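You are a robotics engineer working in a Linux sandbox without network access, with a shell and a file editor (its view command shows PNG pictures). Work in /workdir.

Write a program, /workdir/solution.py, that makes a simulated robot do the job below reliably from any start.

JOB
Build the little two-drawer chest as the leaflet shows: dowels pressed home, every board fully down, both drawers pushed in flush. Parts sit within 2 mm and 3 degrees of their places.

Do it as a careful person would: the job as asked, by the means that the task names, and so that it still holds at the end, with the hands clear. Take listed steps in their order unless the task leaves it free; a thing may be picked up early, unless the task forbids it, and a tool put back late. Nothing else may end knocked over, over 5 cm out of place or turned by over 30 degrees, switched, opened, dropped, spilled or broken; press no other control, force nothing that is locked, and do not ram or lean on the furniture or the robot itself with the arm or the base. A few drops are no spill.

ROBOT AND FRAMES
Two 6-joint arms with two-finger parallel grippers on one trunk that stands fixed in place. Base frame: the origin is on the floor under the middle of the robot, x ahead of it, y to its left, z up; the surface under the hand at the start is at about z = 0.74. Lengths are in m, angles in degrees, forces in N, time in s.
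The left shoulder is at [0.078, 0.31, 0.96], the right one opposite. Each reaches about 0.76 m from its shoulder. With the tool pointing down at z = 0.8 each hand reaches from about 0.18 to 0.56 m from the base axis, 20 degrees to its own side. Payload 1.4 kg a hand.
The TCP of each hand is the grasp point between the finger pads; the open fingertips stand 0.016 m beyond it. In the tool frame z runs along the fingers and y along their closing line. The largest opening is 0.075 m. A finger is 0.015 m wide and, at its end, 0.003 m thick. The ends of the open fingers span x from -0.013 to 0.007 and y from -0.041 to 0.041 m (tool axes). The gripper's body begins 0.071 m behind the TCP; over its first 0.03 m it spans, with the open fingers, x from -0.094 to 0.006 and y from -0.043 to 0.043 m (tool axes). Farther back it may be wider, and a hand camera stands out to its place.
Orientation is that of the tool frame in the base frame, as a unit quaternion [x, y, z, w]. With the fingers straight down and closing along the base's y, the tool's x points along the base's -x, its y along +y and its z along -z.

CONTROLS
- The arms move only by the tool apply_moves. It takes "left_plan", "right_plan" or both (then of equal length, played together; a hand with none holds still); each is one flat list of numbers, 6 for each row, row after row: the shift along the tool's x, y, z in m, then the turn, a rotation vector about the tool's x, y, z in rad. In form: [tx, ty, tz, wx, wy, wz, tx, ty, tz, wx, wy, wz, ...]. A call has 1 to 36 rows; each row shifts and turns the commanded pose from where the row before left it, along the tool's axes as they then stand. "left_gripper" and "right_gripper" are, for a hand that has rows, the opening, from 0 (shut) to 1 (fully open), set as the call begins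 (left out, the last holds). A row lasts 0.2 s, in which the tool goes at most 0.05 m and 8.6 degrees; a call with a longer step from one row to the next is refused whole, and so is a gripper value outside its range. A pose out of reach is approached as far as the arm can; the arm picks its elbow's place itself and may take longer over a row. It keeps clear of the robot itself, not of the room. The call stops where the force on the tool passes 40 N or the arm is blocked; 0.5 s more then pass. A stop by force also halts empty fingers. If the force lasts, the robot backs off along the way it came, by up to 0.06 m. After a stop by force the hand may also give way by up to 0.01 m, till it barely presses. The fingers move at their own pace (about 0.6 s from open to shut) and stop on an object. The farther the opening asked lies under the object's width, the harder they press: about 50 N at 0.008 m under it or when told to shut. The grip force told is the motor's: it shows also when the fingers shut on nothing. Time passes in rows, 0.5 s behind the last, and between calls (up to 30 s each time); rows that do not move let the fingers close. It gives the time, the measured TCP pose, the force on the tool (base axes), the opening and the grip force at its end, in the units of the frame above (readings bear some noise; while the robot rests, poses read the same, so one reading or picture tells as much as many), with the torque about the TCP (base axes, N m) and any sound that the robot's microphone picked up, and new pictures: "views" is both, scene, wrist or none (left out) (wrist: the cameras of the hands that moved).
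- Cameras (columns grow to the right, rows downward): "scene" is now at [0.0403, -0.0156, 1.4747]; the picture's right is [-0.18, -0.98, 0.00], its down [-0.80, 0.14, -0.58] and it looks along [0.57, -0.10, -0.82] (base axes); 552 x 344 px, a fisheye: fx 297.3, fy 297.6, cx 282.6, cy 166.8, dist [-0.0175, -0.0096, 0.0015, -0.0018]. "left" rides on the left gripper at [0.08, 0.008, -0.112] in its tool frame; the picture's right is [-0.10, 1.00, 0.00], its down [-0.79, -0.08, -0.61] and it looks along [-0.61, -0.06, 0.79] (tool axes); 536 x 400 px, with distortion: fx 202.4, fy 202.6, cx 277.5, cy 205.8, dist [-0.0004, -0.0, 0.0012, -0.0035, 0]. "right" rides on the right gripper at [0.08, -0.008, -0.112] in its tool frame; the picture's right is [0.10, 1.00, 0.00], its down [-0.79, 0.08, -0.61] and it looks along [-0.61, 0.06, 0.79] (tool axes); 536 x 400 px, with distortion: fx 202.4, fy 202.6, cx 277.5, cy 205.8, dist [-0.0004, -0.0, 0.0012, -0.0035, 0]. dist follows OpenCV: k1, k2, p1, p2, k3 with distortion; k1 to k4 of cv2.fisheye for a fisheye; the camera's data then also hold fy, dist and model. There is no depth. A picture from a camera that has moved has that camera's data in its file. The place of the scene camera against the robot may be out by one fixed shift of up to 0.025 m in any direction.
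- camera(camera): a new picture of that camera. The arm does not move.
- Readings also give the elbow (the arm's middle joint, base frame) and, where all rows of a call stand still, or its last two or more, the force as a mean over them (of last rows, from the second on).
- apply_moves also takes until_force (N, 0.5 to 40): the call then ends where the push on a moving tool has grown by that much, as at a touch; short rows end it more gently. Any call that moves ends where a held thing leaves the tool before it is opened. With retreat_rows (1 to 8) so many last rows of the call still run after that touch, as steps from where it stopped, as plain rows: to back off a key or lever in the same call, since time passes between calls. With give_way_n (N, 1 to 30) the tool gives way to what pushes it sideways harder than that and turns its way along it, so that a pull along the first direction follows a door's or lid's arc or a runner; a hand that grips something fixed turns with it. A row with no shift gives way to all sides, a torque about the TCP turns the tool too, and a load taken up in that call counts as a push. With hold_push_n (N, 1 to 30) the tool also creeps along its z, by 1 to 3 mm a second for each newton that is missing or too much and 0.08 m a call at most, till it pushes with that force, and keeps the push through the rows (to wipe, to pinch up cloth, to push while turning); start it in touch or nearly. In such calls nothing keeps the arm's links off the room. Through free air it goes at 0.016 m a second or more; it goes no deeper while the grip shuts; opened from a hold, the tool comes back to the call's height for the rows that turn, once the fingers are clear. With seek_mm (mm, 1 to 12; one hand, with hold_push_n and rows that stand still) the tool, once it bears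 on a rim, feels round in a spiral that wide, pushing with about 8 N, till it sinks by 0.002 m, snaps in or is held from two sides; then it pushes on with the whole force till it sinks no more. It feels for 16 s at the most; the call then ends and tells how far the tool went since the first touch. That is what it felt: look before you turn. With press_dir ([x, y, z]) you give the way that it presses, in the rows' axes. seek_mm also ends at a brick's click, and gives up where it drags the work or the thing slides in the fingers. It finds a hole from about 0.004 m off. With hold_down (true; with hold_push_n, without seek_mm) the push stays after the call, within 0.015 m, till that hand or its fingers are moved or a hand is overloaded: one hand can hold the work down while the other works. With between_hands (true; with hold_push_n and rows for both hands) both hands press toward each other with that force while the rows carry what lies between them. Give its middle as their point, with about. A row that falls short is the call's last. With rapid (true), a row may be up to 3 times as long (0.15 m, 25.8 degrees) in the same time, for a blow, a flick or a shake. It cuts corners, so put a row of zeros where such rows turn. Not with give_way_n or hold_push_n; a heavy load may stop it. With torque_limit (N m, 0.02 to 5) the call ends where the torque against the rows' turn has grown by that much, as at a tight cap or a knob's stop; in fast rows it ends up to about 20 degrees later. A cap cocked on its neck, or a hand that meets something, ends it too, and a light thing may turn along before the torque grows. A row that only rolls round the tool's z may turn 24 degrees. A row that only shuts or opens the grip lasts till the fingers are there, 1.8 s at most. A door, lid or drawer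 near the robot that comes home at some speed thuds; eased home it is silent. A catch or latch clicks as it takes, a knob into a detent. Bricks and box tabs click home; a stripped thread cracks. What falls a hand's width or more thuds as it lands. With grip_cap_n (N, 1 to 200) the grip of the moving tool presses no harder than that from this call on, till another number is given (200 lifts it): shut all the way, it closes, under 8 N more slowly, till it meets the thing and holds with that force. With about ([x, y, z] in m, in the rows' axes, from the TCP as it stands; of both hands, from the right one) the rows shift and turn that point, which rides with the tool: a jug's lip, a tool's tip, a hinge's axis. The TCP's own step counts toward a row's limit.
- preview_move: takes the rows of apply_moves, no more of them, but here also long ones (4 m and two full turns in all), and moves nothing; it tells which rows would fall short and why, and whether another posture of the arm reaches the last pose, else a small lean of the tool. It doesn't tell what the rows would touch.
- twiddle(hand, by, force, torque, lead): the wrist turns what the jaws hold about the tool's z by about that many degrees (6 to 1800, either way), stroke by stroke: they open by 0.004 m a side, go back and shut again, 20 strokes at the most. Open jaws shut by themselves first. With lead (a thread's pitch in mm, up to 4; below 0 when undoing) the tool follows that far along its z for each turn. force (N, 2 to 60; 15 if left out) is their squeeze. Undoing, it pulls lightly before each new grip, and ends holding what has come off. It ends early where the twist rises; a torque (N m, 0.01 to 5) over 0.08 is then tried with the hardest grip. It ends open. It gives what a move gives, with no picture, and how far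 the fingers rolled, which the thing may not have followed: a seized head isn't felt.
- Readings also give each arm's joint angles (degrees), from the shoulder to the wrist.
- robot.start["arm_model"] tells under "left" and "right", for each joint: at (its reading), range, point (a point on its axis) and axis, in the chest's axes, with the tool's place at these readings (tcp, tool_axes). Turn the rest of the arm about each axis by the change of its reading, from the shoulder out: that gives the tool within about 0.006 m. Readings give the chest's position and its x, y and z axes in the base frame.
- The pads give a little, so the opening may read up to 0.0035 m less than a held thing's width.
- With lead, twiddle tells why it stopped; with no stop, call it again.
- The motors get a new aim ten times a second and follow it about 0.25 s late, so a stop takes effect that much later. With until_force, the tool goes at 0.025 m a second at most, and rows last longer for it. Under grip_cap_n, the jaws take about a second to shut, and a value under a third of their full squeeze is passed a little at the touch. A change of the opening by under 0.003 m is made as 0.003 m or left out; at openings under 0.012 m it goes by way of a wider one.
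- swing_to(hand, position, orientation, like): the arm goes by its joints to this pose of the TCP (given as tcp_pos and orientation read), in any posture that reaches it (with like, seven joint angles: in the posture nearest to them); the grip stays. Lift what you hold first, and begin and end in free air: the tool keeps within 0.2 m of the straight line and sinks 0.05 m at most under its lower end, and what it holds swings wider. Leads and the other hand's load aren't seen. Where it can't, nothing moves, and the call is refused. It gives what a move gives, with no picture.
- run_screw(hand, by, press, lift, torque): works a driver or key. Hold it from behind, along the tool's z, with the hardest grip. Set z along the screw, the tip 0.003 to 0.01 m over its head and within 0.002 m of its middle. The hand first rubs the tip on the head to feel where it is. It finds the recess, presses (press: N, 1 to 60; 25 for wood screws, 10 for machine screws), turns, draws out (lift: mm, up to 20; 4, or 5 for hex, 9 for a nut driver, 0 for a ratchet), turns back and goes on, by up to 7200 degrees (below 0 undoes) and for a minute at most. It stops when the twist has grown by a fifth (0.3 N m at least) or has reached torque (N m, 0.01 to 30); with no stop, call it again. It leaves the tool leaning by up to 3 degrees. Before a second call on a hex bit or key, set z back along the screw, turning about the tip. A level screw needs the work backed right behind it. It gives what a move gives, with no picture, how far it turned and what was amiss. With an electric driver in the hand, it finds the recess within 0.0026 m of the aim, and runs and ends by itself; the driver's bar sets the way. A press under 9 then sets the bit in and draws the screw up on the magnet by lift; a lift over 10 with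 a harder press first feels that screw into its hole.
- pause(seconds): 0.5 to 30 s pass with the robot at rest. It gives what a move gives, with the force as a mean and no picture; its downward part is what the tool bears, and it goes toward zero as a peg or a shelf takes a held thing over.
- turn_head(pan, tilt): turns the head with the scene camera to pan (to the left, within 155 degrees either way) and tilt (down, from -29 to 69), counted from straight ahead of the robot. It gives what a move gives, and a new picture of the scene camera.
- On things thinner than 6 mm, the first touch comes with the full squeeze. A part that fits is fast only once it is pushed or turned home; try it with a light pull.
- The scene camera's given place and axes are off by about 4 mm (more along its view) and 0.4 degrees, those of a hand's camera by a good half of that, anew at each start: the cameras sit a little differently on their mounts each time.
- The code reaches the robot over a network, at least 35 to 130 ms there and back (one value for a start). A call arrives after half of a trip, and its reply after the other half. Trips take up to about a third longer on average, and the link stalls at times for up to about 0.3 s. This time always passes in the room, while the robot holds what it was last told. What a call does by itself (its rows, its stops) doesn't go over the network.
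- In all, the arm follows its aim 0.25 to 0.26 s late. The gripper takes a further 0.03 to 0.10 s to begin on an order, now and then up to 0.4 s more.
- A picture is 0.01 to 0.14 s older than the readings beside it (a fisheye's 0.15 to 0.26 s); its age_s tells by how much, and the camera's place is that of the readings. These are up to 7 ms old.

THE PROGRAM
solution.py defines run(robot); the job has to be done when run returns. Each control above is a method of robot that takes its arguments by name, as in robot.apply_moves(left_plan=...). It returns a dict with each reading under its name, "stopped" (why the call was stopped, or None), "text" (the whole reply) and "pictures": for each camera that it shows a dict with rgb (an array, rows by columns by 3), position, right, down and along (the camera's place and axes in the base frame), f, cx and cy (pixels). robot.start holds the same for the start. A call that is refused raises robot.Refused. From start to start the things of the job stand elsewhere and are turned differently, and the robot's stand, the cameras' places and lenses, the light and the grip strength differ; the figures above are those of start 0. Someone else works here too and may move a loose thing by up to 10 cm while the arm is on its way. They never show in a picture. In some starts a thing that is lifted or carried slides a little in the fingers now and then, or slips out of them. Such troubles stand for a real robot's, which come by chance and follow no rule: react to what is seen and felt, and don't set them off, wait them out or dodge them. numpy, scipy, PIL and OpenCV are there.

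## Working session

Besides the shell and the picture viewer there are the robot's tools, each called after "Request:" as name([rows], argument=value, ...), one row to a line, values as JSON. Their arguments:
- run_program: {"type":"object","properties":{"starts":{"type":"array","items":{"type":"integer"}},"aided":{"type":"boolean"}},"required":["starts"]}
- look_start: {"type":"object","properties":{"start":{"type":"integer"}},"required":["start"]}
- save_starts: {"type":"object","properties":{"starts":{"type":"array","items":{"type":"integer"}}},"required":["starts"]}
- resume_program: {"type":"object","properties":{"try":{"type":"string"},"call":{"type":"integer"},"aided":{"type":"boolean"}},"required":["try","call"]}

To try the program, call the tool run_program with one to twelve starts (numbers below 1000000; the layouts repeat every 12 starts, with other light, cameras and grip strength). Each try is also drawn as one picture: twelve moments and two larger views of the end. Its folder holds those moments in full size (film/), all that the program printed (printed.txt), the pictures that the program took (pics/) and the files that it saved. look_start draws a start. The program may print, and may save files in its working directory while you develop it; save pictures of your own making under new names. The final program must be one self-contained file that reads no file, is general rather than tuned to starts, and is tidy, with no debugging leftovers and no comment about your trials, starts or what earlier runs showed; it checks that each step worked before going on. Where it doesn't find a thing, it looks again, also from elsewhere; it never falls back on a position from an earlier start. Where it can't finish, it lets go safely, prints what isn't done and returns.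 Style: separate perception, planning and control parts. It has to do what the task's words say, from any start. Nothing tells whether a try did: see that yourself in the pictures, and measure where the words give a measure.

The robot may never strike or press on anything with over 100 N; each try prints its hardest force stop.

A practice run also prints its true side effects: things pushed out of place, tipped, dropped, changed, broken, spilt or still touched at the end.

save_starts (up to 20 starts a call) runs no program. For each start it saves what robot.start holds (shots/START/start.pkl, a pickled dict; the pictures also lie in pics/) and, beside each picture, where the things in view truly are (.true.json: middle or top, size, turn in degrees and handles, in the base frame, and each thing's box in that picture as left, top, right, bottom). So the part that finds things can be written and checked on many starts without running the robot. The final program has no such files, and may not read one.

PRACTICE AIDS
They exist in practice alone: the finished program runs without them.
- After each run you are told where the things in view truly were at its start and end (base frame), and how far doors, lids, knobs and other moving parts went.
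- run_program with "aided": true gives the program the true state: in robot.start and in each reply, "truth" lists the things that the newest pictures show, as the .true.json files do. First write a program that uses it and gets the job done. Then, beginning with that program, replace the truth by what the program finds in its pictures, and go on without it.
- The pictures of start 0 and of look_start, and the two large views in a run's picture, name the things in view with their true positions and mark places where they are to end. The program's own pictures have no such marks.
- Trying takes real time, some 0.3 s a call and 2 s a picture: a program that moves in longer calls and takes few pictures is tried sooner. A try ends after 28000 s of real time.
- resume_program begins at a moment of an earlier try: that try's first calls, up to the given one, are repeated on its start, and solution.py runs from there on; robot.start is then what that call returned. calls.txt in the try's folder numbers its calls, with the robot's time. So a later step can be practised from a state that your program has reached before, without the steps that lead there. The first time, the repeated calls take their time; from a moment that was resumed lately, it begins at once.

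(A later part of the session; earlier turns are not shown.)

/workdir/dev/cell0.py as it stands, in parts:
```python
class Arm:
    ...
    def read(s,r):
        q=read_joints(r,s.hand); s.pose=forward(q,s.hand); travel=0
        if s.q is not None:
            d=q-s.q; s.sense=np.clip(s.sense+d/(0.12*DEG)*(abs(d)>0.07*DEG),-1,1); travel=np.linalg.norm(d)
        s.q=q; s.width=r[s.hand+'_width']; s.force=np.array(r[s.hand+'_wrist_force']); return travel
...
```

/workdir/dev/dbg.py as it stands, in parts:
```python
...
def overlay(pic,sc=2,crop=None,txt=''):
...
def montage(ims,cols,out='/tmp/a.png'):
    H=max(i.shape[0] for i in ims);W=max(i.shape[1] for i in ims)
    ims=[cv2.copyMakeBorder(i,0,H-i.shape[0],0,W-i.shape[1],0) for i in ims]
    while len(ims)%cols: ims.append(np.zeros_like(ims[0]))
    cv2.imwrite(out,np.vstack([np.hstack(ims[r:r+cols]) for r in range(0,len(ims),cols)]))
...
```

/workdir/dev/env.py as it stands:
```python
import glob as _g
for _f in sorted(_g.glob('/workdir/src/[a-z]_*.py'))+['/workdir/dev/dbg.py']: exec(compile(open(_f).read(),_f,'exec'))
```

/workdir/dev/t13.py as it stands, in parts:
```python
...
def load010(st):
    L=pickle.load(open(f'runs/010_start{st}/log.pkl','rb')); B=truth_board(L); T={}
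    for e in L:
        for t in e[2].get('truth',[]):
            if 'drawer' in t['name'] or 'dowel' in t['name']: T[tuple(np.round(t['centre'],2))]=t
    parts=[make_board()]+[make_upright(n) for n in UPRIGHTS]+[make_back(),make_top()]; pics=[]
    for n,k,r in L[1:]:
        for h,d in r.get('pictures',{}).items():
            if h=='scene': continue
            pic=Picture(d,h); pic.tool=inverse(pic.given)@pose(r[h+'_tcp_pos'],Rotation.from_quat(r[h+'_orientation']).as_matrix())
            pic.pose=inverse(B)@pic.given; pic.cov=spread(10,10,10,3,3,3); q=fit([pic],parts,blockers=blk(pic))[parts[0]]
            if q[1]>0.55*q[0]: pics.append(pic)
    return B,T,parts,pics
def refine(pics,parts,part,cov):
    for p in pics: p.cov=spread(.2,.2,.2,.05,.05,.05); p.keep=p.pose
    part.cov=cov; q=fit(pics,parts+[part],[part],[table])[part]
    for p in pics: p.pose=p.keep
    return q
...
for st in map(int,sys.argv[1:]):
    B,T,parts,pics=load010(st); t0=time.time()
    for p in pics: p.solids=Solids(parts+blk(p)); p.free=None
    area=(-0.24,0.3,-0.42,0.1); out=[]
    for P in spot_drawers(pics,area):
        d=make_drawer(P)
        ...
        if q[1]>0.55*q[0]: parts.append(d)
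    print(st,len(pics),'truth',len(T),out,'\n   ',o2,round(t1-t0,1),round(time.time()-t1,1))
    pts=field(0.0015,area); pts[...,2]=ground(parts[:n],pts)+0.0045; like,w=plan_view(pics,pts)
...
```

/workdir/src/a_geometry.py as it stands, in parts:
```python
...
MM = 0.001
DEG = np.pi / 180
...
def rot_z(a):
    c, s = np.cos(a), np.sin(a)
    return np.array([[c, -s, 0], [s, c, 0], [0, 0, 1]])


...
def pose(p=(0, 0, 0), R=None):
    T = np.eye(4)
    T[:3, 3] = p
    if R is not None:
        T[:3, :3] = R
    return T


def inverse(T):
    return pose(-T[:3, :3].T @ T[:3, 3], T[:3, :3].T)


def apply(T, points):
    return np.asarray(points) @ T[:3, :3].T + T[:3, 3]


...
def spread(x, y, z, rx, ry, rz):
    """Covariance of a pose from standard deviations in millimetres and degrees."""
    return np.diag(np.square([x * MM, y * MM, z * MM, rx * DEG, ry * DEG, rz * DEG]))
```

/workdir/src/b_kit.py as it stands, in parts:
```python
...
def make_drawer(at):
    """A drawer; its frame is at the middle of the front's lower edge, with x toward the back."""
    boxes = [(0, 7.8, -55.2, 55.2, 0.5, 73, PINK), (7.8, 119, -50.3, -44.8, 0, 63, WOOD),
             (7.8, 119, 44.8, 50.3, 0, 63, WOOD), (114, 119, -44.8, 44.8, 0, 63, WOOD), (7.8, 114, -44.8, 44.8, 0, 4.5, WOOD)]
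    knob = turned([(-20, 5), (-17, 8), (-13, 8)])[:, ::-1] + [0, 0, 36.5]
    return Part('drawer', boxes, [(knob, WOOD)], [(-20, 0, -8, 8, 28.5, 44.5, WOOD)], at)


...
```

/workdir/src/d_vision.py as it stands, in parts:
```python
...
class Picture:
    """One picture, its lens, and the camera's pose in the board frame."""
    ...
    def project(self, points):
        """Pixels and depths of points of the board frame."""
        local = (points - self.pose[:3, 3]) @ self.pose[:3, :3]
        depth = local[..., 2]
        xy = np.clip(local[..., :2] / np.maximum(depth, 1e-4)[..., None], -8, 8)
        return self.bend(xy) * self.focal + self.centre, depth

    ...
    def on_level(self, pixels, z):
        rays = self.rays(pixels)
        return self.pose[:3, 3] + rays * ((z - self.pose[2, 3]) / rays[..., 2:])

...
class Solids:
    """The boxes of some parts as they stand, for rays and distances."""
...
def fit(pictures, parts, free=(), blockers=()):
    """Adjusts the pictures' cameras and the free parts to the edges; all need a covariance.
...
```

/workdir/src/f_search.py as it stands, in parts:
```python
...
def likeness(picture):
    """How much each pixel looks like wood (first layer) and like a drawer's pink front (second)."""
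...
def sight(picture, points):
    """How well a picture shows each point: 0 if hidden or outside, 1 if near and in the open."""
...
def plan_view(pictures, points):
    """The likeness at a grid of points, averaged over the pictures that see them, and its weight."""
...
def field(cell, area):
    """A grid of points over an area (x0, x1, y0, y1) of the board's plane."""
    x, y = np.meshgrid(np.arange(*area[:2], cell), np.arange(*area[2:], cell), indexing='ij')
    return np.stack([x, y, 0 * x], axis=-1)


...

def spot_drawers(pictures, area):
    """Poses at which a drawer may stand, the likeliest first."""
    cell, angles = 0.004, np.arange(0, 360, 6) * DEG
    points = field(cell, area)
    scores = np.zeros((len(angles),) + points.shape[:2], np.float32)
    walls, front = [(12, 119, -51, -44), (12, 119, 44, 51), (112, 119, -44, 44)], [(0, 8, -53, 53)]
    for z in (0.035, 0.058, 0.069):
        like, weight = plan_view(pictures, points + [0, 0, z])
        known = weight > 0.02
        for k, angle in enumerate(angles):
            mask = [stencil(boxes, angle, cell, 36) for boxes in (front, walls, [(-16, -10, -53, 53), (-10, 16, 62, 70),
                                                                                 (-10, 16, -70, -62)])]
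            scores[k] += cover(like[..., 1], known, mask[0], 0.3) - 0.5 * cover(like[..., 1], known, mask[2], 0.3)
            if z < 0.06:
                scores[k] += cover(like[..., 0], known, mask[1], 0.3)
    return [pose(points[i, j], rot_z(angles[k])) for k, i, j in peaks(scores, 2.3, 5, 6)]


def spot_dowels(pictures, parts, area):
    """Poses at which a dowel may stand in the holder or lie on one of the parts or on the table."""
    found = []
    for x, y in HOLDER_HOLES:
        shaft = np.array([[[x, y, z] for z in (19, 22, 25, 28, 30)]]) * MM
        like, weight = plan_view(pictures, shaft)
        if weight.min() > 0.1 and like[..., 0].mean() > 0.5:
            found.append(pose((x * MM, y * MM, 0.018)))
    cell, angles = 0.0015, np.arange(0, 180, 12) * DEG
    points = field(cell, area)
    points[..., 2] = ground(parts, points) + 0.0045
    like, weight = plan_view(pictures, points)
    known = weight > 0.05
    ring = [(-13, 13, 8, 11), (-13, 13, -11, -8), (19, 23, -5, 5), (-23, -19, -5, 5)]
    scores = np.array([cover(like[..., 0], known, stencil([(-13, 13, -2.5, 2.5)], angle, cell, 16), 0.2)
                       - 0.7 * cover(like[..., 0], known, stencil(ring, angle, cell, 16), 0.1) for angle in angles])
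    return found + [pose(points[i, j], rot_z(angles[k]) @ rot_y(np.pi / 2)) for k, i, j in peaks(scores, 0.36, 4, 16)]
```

```bash
cd /workdir; python3 - <<'E'
s=open('src/f_search.py').read()
a=s.index('def spot_drawers'); b=s.index('def spot_dowels')
s=s[:a]+'''def drawer_evidence(picture, area):
    """Some rays of a picture that may meet a drawer in the area, and what their pixels look like."""
    pixels = np.stack(np.meshgrid(*(np.arange(0, n, 2) for n in picture.size)), axis=-1).reshape(-1, 2)
    points = picture.on_level(pixels, 0.04)
    near = np.all((points[:, :2] > np.array(area[0::2]) - 0.1) & (points[:, :2] < np.array(area[1::2]) + 0.1), axis=1)
    pixels = pixels[near & (sight(picture, points)[1] > 0)]
    pixels = pixels[np.random.default_rng(0).permutation(len(pixels))[:2500]]
    return picture.pose[:3, 3], picture.rays(pixels), likeness(picture)[pixels[:, 1], pixels[:, 0]]


def drawer_match(evidence, places):
    """How well a drawer at each place (x, y, turn) explains the wood and pink pixels."""
    eye, rays, like = evidence
    c, s = np.cos(places[:, 2:]), np.sin(places[:, 2:])
    dx, dy = eye[0] - places[:, :1], eye[1] - places[:, 1:2]
    start = [c * dx + s * dy + 0.06, c * dy - s * dx, eye[2]]
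    slope = [1 / (v + 1e-9) for v in (c * rays[:, 0] + s * rays[:, 1], c * rays[:, 1] - s * rays[:, 0], rays[:, 2])]

    def meet(*box):
        ends = [[(box[2 * i + j] * MM - start[i]) * slope[i] for j in (0, 1)] for i in range(3)]
        enter = [np.minimum(*pair) for pair in ends]
        first = np.maximum(np.maximum(enter[0], enter[1]), enter[2])
        last = np.minimum(np.minimum(np.maximum(*ends[0]), np.maximum(*ends[1])), np.maximum(*ends[2]))
        return np.where(first < last, first, np.inf), first > enter[2]

    front, (body, through_wall) = meet(0, 8, -55, 55, 0, 73)[0], meet(8, 119, -50, 50, 0, 63)
    pink = np.isfinite(front) & ~(through_wall & (body < front))
    wood = np.isfinite(body) & ~pink
    return pink @ (2 * like[:, 1] + 0.2 * like[:, 0] - 0.6) + wood @ (like[:, 0] + 0.2 * like[:, 1] - 0.45)


def spot_drawer(pictures, area):
    """The pose at which a drawer best explains what the known things do not; or None."""
    points = field(0.014, area) + [0, 0, 0.04]
    like, weight = plan_view(pictures, points)
    filled = cv2.blur(np.where(weight > 0.01, like.sum(axis=-1), 0.3).astype(np.float32), (5, 5)).ravel()
    middles = points.reshape(-1, 3)[np.argsort(-filled)[:min(120, np.sum(filled > 0.5))], :2]
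    places = np.array([[x, y, a] for x, y in middles for a in np.arange(0, 360, 15) * DEG])
    if len(places) == 0:
        return None
    evidence = [drawer_evidence(picture, area) for picture in pictures]
    for size in (0.006, 0.004, 0.002, 0):
        scores = sum(np.concatenate([drawer_match(e, batch) for batch in np.array_split(places, len(places) // 60 + 1)])
                     for e in evidence)
        best = places[np.argsort(-scores)[:8]]
        places = np.repeat(best, 25, axis=0) + np.random.default_rng(0).normal(size=(200, 3)) * [size, size, 14 * size]
        places = np.vstack([best, places])
    return pose([*best[0, :2], 0], rot_z(best[0, 2])) @ pose([-0.06, 0, 0]) if scores.max() > 8 else None


'''+s[b:]
open('src/f_search.py','w').write(s)
s=open('dev/t13.py').read()
s=s.replace("""    return B,T,parts,pics""","""    sc=Picture(L[3][2]['pictures']['scene']); sc.pose=inverse(B)@sc.given; sc.cov=spread(15,15,15,.6,.6,.6); q=fit([sc],parts,blockers=[table]); sc.q=q[parts[0]]
    return B,T,parts,pics,sc""").replace("B,T,parts,pics=load010","B,T,parts,pics,sc=load010")
a=s.index("    for P in spot_drawers"); b=s.index("    t1=time")
s=s[:a]+"""    for k in range(3):
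        sc.solids=Solids(parts+[table]); sc.free=None
        P=spot_drawer([sc],area)
        if P is None: break
        d=make_drawer(P); err=lambda:round(float(min(np.linalg.norm(apply(B@d.pose,[.0495,0,.0365])-t['centre']) for t in T.values()))*1e3,1); e0=err()
        q=refine([sc],parts,d,spread(5,5,2,1,1,4)); e1=err(); q2=refine(pics,parts,d,spread(3,3,2,2,2,2))
        out.append((e0,q,e1,q2,err())); parts.append(d)
"""+s[b:]
s=s.replace("'truth',len(T)","sc.q")
open('dev/t13.py','w').write(s)
E
python3 dev/t13.py 0 1 2 3 4 5 6 7 8 9 10 11
```

```text
0 6 (72, 68) [(71.2, (14, 8), 68.6, (237, 80), 73.3), (0.7, (15, 15), 3.2, (42, 21), 3.2), (3.4, (13, 13), 1.6, (275, 129), 3.5)] 
    [((36, 32), 1.6), ((64, 51), 0.9), ((51, 37), 1.1), ((9, 1), [102, -243, 10]), ((97, 63), 0.7), ((11, 1), [-85, -314, 9]), ((17, 9), [79, -289, 11]), ((73, 53), [133, -228, 66]), ((80, 50), 1.2), ((81, 50), 0.9), ((31, 22), [0, -325, 11]), ((29, 13), [89, -285, 11]), ((79, 47), [118, -228, 67])] 1.6 3.8
1 6 (78, 70) [(0.7, (23, 19), 3.4, (82, 53), 3.7), (23.3, (17, 9), 25.3, (270, 111), 26.9), (2.1, (8, 7), 3.7, (22, 20), 6.2)] 
    [((33, 28), 1.5), ((34, 24), 0.7), ((51, 42), 0.9), ((48, 26), 0.4), ((11, 9), [-45, -364, -5]), ((9, 8), [-25, -364, -5]), ((43, 24), [-15, -248, 67]), ((28, 18), [-92, -230, 70]), ((45, 34), 0.6), ((22, 19), [-76, -269, 11]), ((65, 20), [82, -220, 6]), ((11, 8), [-79, -315, 11])] 1.2 3.2
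2 6 (70, 64) [(6.0, (29, 20), 5.0, (101, 77), 5.9), (4.3, (17, 13), 3.1, (289, 205), 0.3), (7.4, (9, 8), 2.1, (32, 19), 1.0)] 
    [((35, 35), 1.7), ((33, 27), 0.5), ((66, 45), 0.5), ((57, 51), 2.3), ((39, 23), [65, -329, 66]), ((81, 22), [90, -233, 64]), ((79, 21), [81, -233, 63]), ((36, 15), [-55, -251, 68]), ((82, 20), [73, -233, 64]), ((18, 3), [-137, -242, 10]), ((4, 4), [151, -361, -4]), ((22, 17), [-63, -330, 65]), ((55, 38), [136, -329, 66]), ((16, 3), [-131, -239, 10])] 1.1 3.9
3 5 (72, 67) [(1.0, (16, 11), 3.5, (175, 125), 1.1), (4.6, (19, 16), 4.0, (50, 33), 5.4), (3.0, (13, 13), 4.4, (24, 8), 4.5)] 
    [((52, 46), 0.9), ((35, 31), 1.3), ((36, 31), 0.8), ((47, 42), 1.0), ((47, 43), 1.3), ((35, 21), [64, -328, 65]), ((33, 17), [69, -233, 67]), ((17, 14), [0, -282, 67]), ((54, 30), [137, -233, 66]), ((69, 57), 2.5), ((31, 18), [78, -233, 66]), ((18, 14), [-12, -265, 68])] 1.0 2.7
4 6 (73, 67) [(3.1, (24, 20), 2.6, (60, 32), 4.3), (3.7, (20, 16), 4.3, (324, 209), 3.6), (1.3, (6, 6), 1.2, (35, 21), 3.5)] 
    [((45, 40), 1.8), ((52, 36), 1.8), ((64, 39), 1.7), ((28, 10), [-7, -325, 4]), ((47, 16), [-28, -243, 4]), ((32, 8), [-5, -333, 3]), ((57, 37), 1.5), ((27, 13), [-124, -256, 70]), ((30, 6), [-5, -321, 5]), ((50, 27), [-92, -248, 70]), ((33, 14), [-116, -256, 69]), ((47, 15), [-26, -248, 3]), ((48, 25), [-97, -249, 72])] 1.3 4.0
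5 6 (77, 69) [(2.0, (22, 22), 2.4, (181, 122), 4.4), (3.5, (18, 16), 2.2, (247, 180), 1.5), (10.6, (7, 6), 6.8, (69, 43), 5.9)] 
    [((22, 18), 0.9), ((86, 68), 1.2), ((48, 35), 1.1), ((23, 23), 0.9), ((62, 40), 1.5), ((64, 35), [93, -275, 68]), ((53, 33), [145, -282, 68]), ((69, 35), [125, -279, 69]), ((64, 31), [104, -279, 68]), ((45, 23), [90, -374, 67]), ((56, 26), [115, -280, 69]), ((21, 9), [-64, -359, -5]), ((56, 35), [92, -276, 64])] 1.4 3.9
6 6 (69, 65) [(2.7, (20, 14), 1.9, (45, 31), 2.4), (1.7, (16, 13), 3.1, (199, 127), 2.0), (1.9, (10, 9), 2.0, (149, 104), 1.8)] 
    [((31, 22), 0.5), ((43, 26), 1.4), ((54, 50), 0.5), ((63, 49), 0.6), ((10, 0), [-22, -289, 3]), ((10, 0), [-26, -281, 3]), ((59, 21), [67, -230, 71]), ((32, 17), [64, -330, 65]), ((10, 4), [-35, -262, 3]), ((10, 1), [-30, -274, 3]), ((57, 17), [79, -229, 68]), ((49, 41), 0.8), ((10, 5), [-39, -256, 4]), ((19, 11), [-36, -320, 8])] 1.2 3.7
7 6 (76, 69) [(1.6, (19, 17), 3.1, (309, 232), 1.4), (2.2, (31, 27), 3.4, (147, 83), 3.9), (3.0, (6, 6), 5.9, (138, 91), 1.3)] 
    [((51, 40), 0.6), ((55, 30), 1.8), ((60, 40), 1.5), ((49, 31), [66, -300, 68]), ((71, 54), 0.7), ((33, 29), 1.4), ((38, 35), [147, -241, 63]), ((40, 36), [101, -356, 66]), ((45, 28), [82, -327, 69])] 1.4 3.0
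8 6 (78, 70) [(1.6, (24, 20), 2.1, (64, 25), 2.0), (0.7, (15, 12), 3.9, (249, 139), 3.7), (2.0, (9, 9), 1.3, (45, 25), 4.5)] 
    [((27, 22), 0.5), ((20, 19), 1.4), ((53, 39), 0.8), ((56, 39), 1.8), ((67, 38), 0.7), ((26, 11), [-73, -231, 68]), ((15, 9), 1.1), ((31, 15), [-64, -230, 68]), ((22, 7), [90, -250, 10])] 1.3 2.9
9 6 (78, 69) [(2.3, (23, 20), 2.6, (110, 53), 5.2), (68.1, (21, 10), 63.3, (235, 77), 59.1), (7.3, (7, 6), 1.6, (55, 26), 2.3)] 
    [((65, 50), 0.6), ((48, 43), 0.4), ((52, 41), 0.1), ((54, 49), 1.1), ((48, 36), 0.5), ((54, 41), 0.6), ((10, 9), [-35, -365, -4]), ((42, 29), [-95, -231, 70]), ((28, 13), [-34, -229, 64]), ((18, 4), [9, -330, 4]), ((25, 13), [15, -340, 4])] 1.4 3.2
10 6 (72, 63) [(1.9, (19, 17), 2.7, (42, 11), 4.0), (4.7, (16, 11), 2.1, (183, 159), 0.7), (5.7, (11, 10), 5.3, (8, 3), 5.1)] 
    [((26, 26), 0.3), ((15, 15), 0.6), ((68, 62), 0.9), ((59, 40), 0.2), ((11, 10), 0.6), ((33, 29), 1.9), ((9, 4), [-49, -275, 4]), ((10, 4), [-43, -289, 4]), ((55, 42), [182, -246, 71]), ((21, 4), [-39, -300, 4]), ((7, 2), [-51, -270, 4]), ((48, 37), [201, -251, 71]), ((32, 20), [160, -336, 72])] 1.3 3.4
11 6 (53, 47) [(5.4, (17, 15), 1.3, (225, 153), 0.5), (4.5, (16, 15), 1.0, (37, 25), 2.2), (0.7, (13, 10), 4.1, (4, 1), 5.4)] 
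    [((26, 3), [-58, -178, 19]), ((24, 0), [-20, -178, 18]), ((51, 45), 0.5), ((83, 74), 0.2), ((58, 37), 0.4), ((63, 50), 0.4), ((54, 32), 0.4), ((61, 53), 0.7), ((51, 33), [67, -357, 65]), ((55, 45), [-55, -302, 67]), ((5, 4), [118, -401, -5]), ((22, 12), [-83, -271, 67]), ((4, 4), [156, -408, -5])] 1.2 3.3
```

```bash
cd /workdir; cat > dev/t14.py <<'E'
exec(open('dev/t13.py').read().split('ims=[]')[0])
ims=[]
for st in (0,8):
    B,T,parts,pics,sc=load010(st)
    for t in T.values():
        if 'drawer' in t['name']: d=make_drawer(inverse(B)@pose(t['centre'],rot_z((t['yaw']+90)*DEG))@pose([-0.0495,0,-0.0365])); d.cov=spread(2,2,2,1,1,1); parts.append(d); print(t)
    for p in pics: p.cov=spread(.5,.5,.5,.2,.2,.2)
    print(list(fit(pics,parts,parts[6:],[table]).values()))
    sc.cov=spread(2,2,2,.3,.3,.3); fit([sc],parts,[],[table])
    px=sc.project(np.array([[0,-0.28,0.03]]))[0][0]
    ims+=[overlay(sc,6,(px[0]-65,px[1]-65,130,125)),overlay(pics[3],2.5,(230,100,306,300)),overlay(pics[-1],2.5,(200,100,336,300))]
montage(ims,3)
E
python3 dev/t14.py
```

```text
{'name': 'trinket drawer', 'centre': [0.451, -0.265, 0.785], 'size': [0.111, 0.139, 0.073], 'yaw': -90.0, 'tilt': 0, 'foot_top_z': [0.749, 0.822]}
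{'name': 'trinket drawer', 'centre': [0.623, -0.265, 0.785], 'size': [0.111, 0.139, 0.073], 'yaw': -90.0, 'tilt': 0, 'foot_top_z': [0.749, 0.822]}
[(652, 538), (59, 20), (43, 16), (32, 2), (30, 9), (191, 180), (66, 38), (291, 155)]
{'name': 'trinket drawer', 'centre': [0.425, -0.288, 0.785], 'size': [0.111, 0.139, 0.073], 'yaw': -91.0, 'tilt': 0, 'foot_top_z': [0.749, 0.822]}
{'name': 'trinket drawer', 'centre': [0.568, -0.29, 0.785], 'size': [0.111, 0.139, 0.073], 'yaw': 178.0, 'tilt': 0, 'foot_top_z': [0.749, 0.822]}
[(575, 460), (53, 18), (39, 4), (35, 0), (29, 9), (165, 148), (56, 37), (246, 145)]
```

View /tmp/a.png

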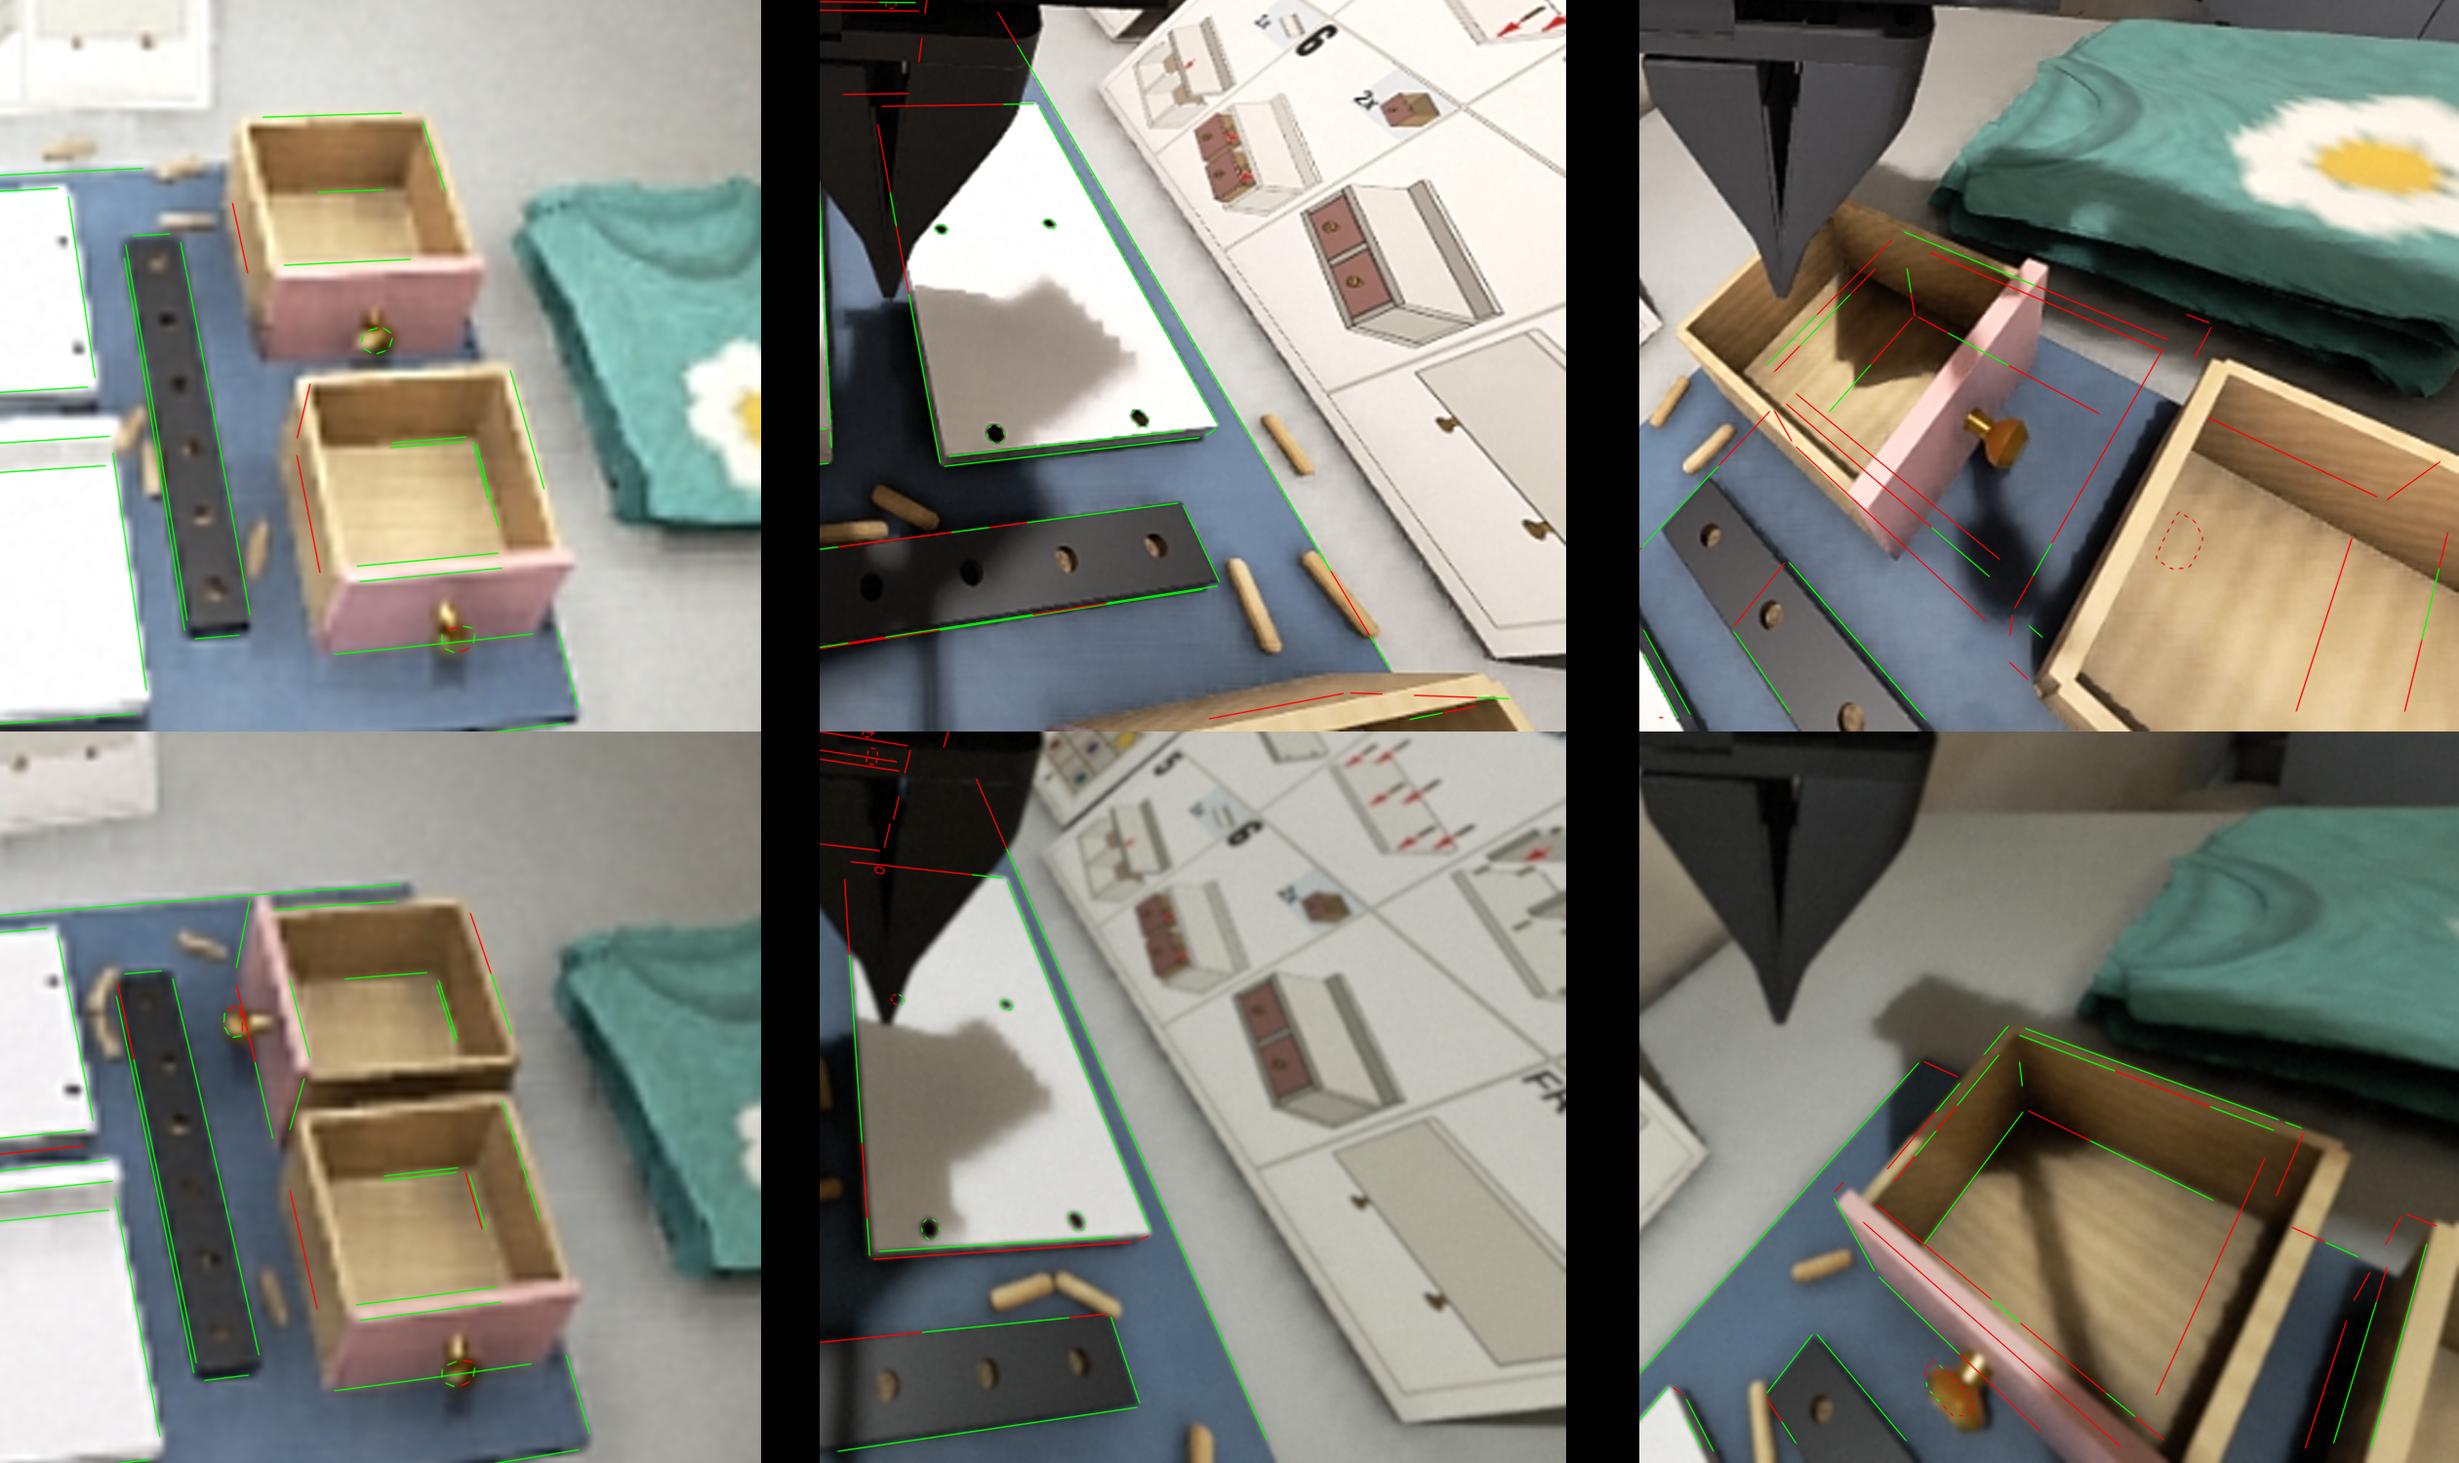

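```bash
cd /workdir; python3 - <<'E'
s=open('src/f_search.py').read()
a=s.index('def drawer_evidence'); b=s.index('def drawer_match')
s=s[:a]+'''def drawer_evidence(picture, area):
    """Rays of a picture that reach the board's level in the area, and what their pixels look like."""
    pixels = np.stack(np.meshgrid(*(np.arange(0, n, 2) for n in picture.size)), axis=-1).reshape(-1, 2)
    points = picture.on_level(pixels, 0.002)
    near = np.all((points[:, :2] > np.array(area[0::2]) - 0.1) & (points[:, :2] < np.array(area[1::2]) + 0.1), axis=1)
    pixels = pixels[near & (sight(picture, points)[1] > 0)]
    return picture.pose[:3, 3], picture.rays(pixels), likeness(picture)[pixels[:, 1], pixels[:, 0]]


'''+s[b:]
a=s.index('def spot_drawer'); b=s.index('def spot_dowels')
s=s[:a]+'''def spot_drawer(picture, area):
    """The pose at which a drawer best explains what the known things do not; or None."""
    eye, rays, like = drawer_evidence(picture, area)
    spots = (eye + rays * (0.04 - eye[2]) / rays[:, 2:])[:, :2]
    middles = field(0.014, area).reshape(-1, 3)[:, :2]
    filled = np.array([like[np.abs(spots - middle).max(axis=1) < 0.04].sum() for middle in middles])
    middles = middles[np.argsort(-filled)[:80]]
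    near = np.abs(spots[:, None] - middles).max(axis=2).min(axis=1) < 0.11
    places = np.array([[x, y, a] for x, y in middles for a in np.arange(0, 360, 15) * DEG])
    for size in (0.006, 0.004, 0.002, 0):
        scores = np.concatenate([drawer_match((eye, rays[near], like[near]), batch)
                                 for batch in np.array_split(places, len(places) // 60 + 1)])
        best = places[np.argsort(-scores)[:8]]
        places = np.repeat(best, 25, axis=0) + np.random.default_rng(0).normal(size=(200, 3)) * [size, size, 14 * size]
        places = np.vstack([best, places])
    return pose([*best[0, :2], 0], rot_z(best[0, 2])) @ pose([-0.06, 0, 0]) if scores.max() > 60 else None


'''+s[b:]
open('src/f_search.py','w').write(s.replace("if scores.max() > 60 else","if print(scores.max().round(),end=' ') or scores.max() > 60 else"))
open('/tmp/f_search.py','w').write(s)
s=open('dev/t13.py').read().replace("spot_drawer([sc],area)","spot_drawer(sc,area)").replace("; q2=refine(pics,parts,d,spread(3,3,2,2,2,2))","").replace("q,e1,q2,err()","q,e1").replace("out,'\\n   ',o2","out,[o for o in o2 if o[0][1]>0.5*o[0][0]]")
open('dev/t13.py','w').write(s)
E
python3 dev/t13.py 0 1 2 3 4 5 6 7 8 9 10 11 | cut -c1-420; cp /tmp/f_search.py src/f_search.py
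```

```text
207.0 160.0 179.0 0 6 (72, 68) [(1.8, (23, 22), 3.4), (0.7, (16, 15), 2.0), (218.0, (27, 10), 214.1)] [((36, 32), 1.9), ((68, 58), 0.8), ((13, 9), [-60, -364, -4]), ((57, 36), 1.7), ((17, 10), [79, -290, 8]), ((97, 63), 0.8), ((18, 10), [-39, -364, -5]), ((79, 51), 1.3), ((80, 52), 1.3)] 3.3 3.2
191.0 86.0 102.0 1 6 (78, 70) [(0.7, (24, 19), 3.6), (2.0, (19, 17), 4.9), (162.8, (25, 8), 154.9)] [((33, 29), 1.4), ((34, 24), 0.4), ((52, 41), 1.2), ((48, 31), 0.6), ((12, 9), [-34, -364, -4]), ((45, 33), 0.7), ((22, 18), [-75, -269, 10]), ((42, 28), [14, -328, 70]), ((13, 10), [-77, -314, 10]), ((13, 9), [99, -253, 9])] 4.1 3.2
186.0 141.0 80.0 2 6 (70, 64) [(4.6, (30, 25), 3.3), (1.6, (17, 13), 3.1), (158.1, (37, 14), 156.8)] [((35, 35), 2.1), ((32, 29), 0.3), ((66, 45), 0.7), ((57, 49), 1.9), ((13, 11), [-167, -234, 4]), ((72, 57), [72, -228, 62]), ((37, 20), [59, -324, 66]), ((22, 17), [-79, -342, 12]), ((63, 50), [63, -228, 62]), ((5, 4), [161, -359, -5]), ((42, 28), [70, -325, 65]), ((72, 64), [96, -228, 62])] 2.9 3.7
275.0 168.0 56.0 3 5 (72, 67) [(3.4, (20, 16), 4.0), (2.1, (10, 8), 2.8)] [((51, 43), 1.0), ((35, 29), 1.6), ((36, 31), 0.6), ((47, 44), 1.0), ((49, 44), 1.0), ((64, 52), [133, -228, 67]), ((18, 14), [-11, -264, 68]), ((27, 16), [-70, -263, 69]), ((40, 23), [62, -323, 71]), ((5, 4), [207, -368, -5]), ((52, 38), [114, -228, 68])] 3.2 2.8
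156.0 83.0 25.0 4 6 (73, 67) [(3.0, (25, 22), 2.7), (2.5, (14, 11), 4.2)] [((45, 41), 1.9), ((52, 37), 1.9), ((64, 38), 1.6), ((58, 37), 1.7), ((42, 27), [85, -293, 9])] 3.2 3.5
289.0 229.0 113.0 5 6 (77, 69) [(1.5, (22, 21), 2.3), (3.4, (18, 16), 2.2), (209.9, (36, 10), 208.5)] [((24, 20), 0.9), ((85, 70), 1.6), ((53, 38), 1.2), ((23, 23), 0.9), ((62, 41), 1.6), ((12, 10), [-67, -359, -5]), ((54, 38), [73, -288, 76]), ((46, 26), [89, -376, 64]), ((67, 34), [111, -282, 67]), ((12, 8), [-35, -359, -5]), ((63, 43), [120, -283, 65])] 3.5 3.8
266.0 162.0 105.0 6 6 (69, 65) [(0.9, (20, 14), 2.7), (1.1, (16, 14), 1.5), (203.1, (28, 10), 201.1)] [((31, 23), 0.5), ((43, 26), 1.4), ((54, 49), 0.5), ((63, 48), 0.5), ((8, 6), [-43, -248, 4]), ((5, 5), [123, -360, -4]), ((6, 5), [141, -360, -5]), ((6, 4), [207, -360, -4]), ((49, 41), 0.8)] 3.3 3.4
222.0 187.0 114.0 7 6 (76, 69) [(2.7, (28, 23), 5.1), (3.0, (19, 16), 2.7), (175.0, (31, 13), 170.9)] [((51, 40), 0.7), ((57, 29), 2.1), ((60, 43), 1.8), ((71, 54), 1.0), ((29, 21), [66, -305, 4]), ((33, 29), 1.5), ((89, 68), [112, -242, 81])] 3.9 3.2
259.0 119.0 98.0 8 6 (78, 70) [(2.5, (25, 20), 2.3), (1.3, (16, 14), 3.4), (212.6, (28, 6), 215.0)] [((27, 22), 0.4), ((54, 40), 1.3), ((20, 19), 1.5), ((54, 32), [88, -150, 3]), ((69, 38), 0.6), ((15, 9), 0.8), ((20, 11), [-25, -365, -4])] 3.3 2.6
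300.0 85.0 123.0 9 6 (78, 69) [(1.4, (23, 20), 2.7), (73.4, (12, 9), 75.4), (187.1, (39, 10), 187.9)] [((57, 43), 0.9), ((48, 42), 0.4), ((52, 41), 0.0), ((55, 48), 0.7), ((48, 38), 0.7), ((54, 40), 0.7), ((8, 7), [0, -364, -5]), ((10, 9), [-44, -364, -5]), ((7, 6), [66, -375, -5]), ((49, 27), [-18, -304, 66])] 2.9 2.7
292.0 201.0 121.0 10 6 (72, 63) [(1.6, (20, 18), 2.5), (6.0, (16, 11), 2.5), (182.4, (36, 10), 179.5)] [((25, 25), 0.3), ((15, 14), 0.8), ((68, 62), 0.8), ((59, 40), 0.1), ((11, 10), 0.6), ((33, 30), 2.0), ((56, 39), [190, -245, 67]), ((36, 29), [169, -338, 65]), ((11, 6), [-68, -280, 10]), ((3, 3), [266, -384, -5]), ((30, 23), [195, -344, 67])] 2.5 3.5
164.0 128.0 74.0 11 6 (53, 47) [(2.8, (17, 16), 1.1), (2.7, (18, 14), 1.3), (144.7, (18, 9), 143.7)] [((51, 45), 0.4), ((83, 73), 0.3), ((58, 37), 0.4), ((63, 50), 0.5), ((54, 32), 0.4), ((59, 52), 0.8), ((5, 5), [125, -402, -5]), ((42, 23), [84, -263, 67]), ((54, 34), [70, -357, 66]), ((5, 4), [208, -417, -4]), ((4, 4), [156, -408, -5]), ((29, 22), [-53, -306, 5])] 2.3 3.9
```

```bash
cd /workdir; cat > dev/t14.py <<'E'
exec(open('dev/t13.py').read().split('ims=[]')[0])
ims=[];i2=[]
for st in (9,4,1,8):
    B,T,parts,pics,sc=load010(st)
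    px=sc.project(np.array([[0,-0.24,0.03]]))[0][0].astype(int); sl=np.s_[max(px[1]-75,0):px[1]+85,px[0]-70:px[0]+60]
    l=likeness(sc); ims.append(cv2.resize(sc.rgb[sl].astype(np.uint8)[...,::-1],None,fx=3,fy=3,interpolation=0)); i2.append(cv2.resize((np.dstack([0*l[...,0],l])[sl]*255).astype(np.uint8),None,fx=3,fy=3,interpolation=0))
montage(ims+i2,4)
E
python3 dev/t14.py
```

```text
(no output)
```

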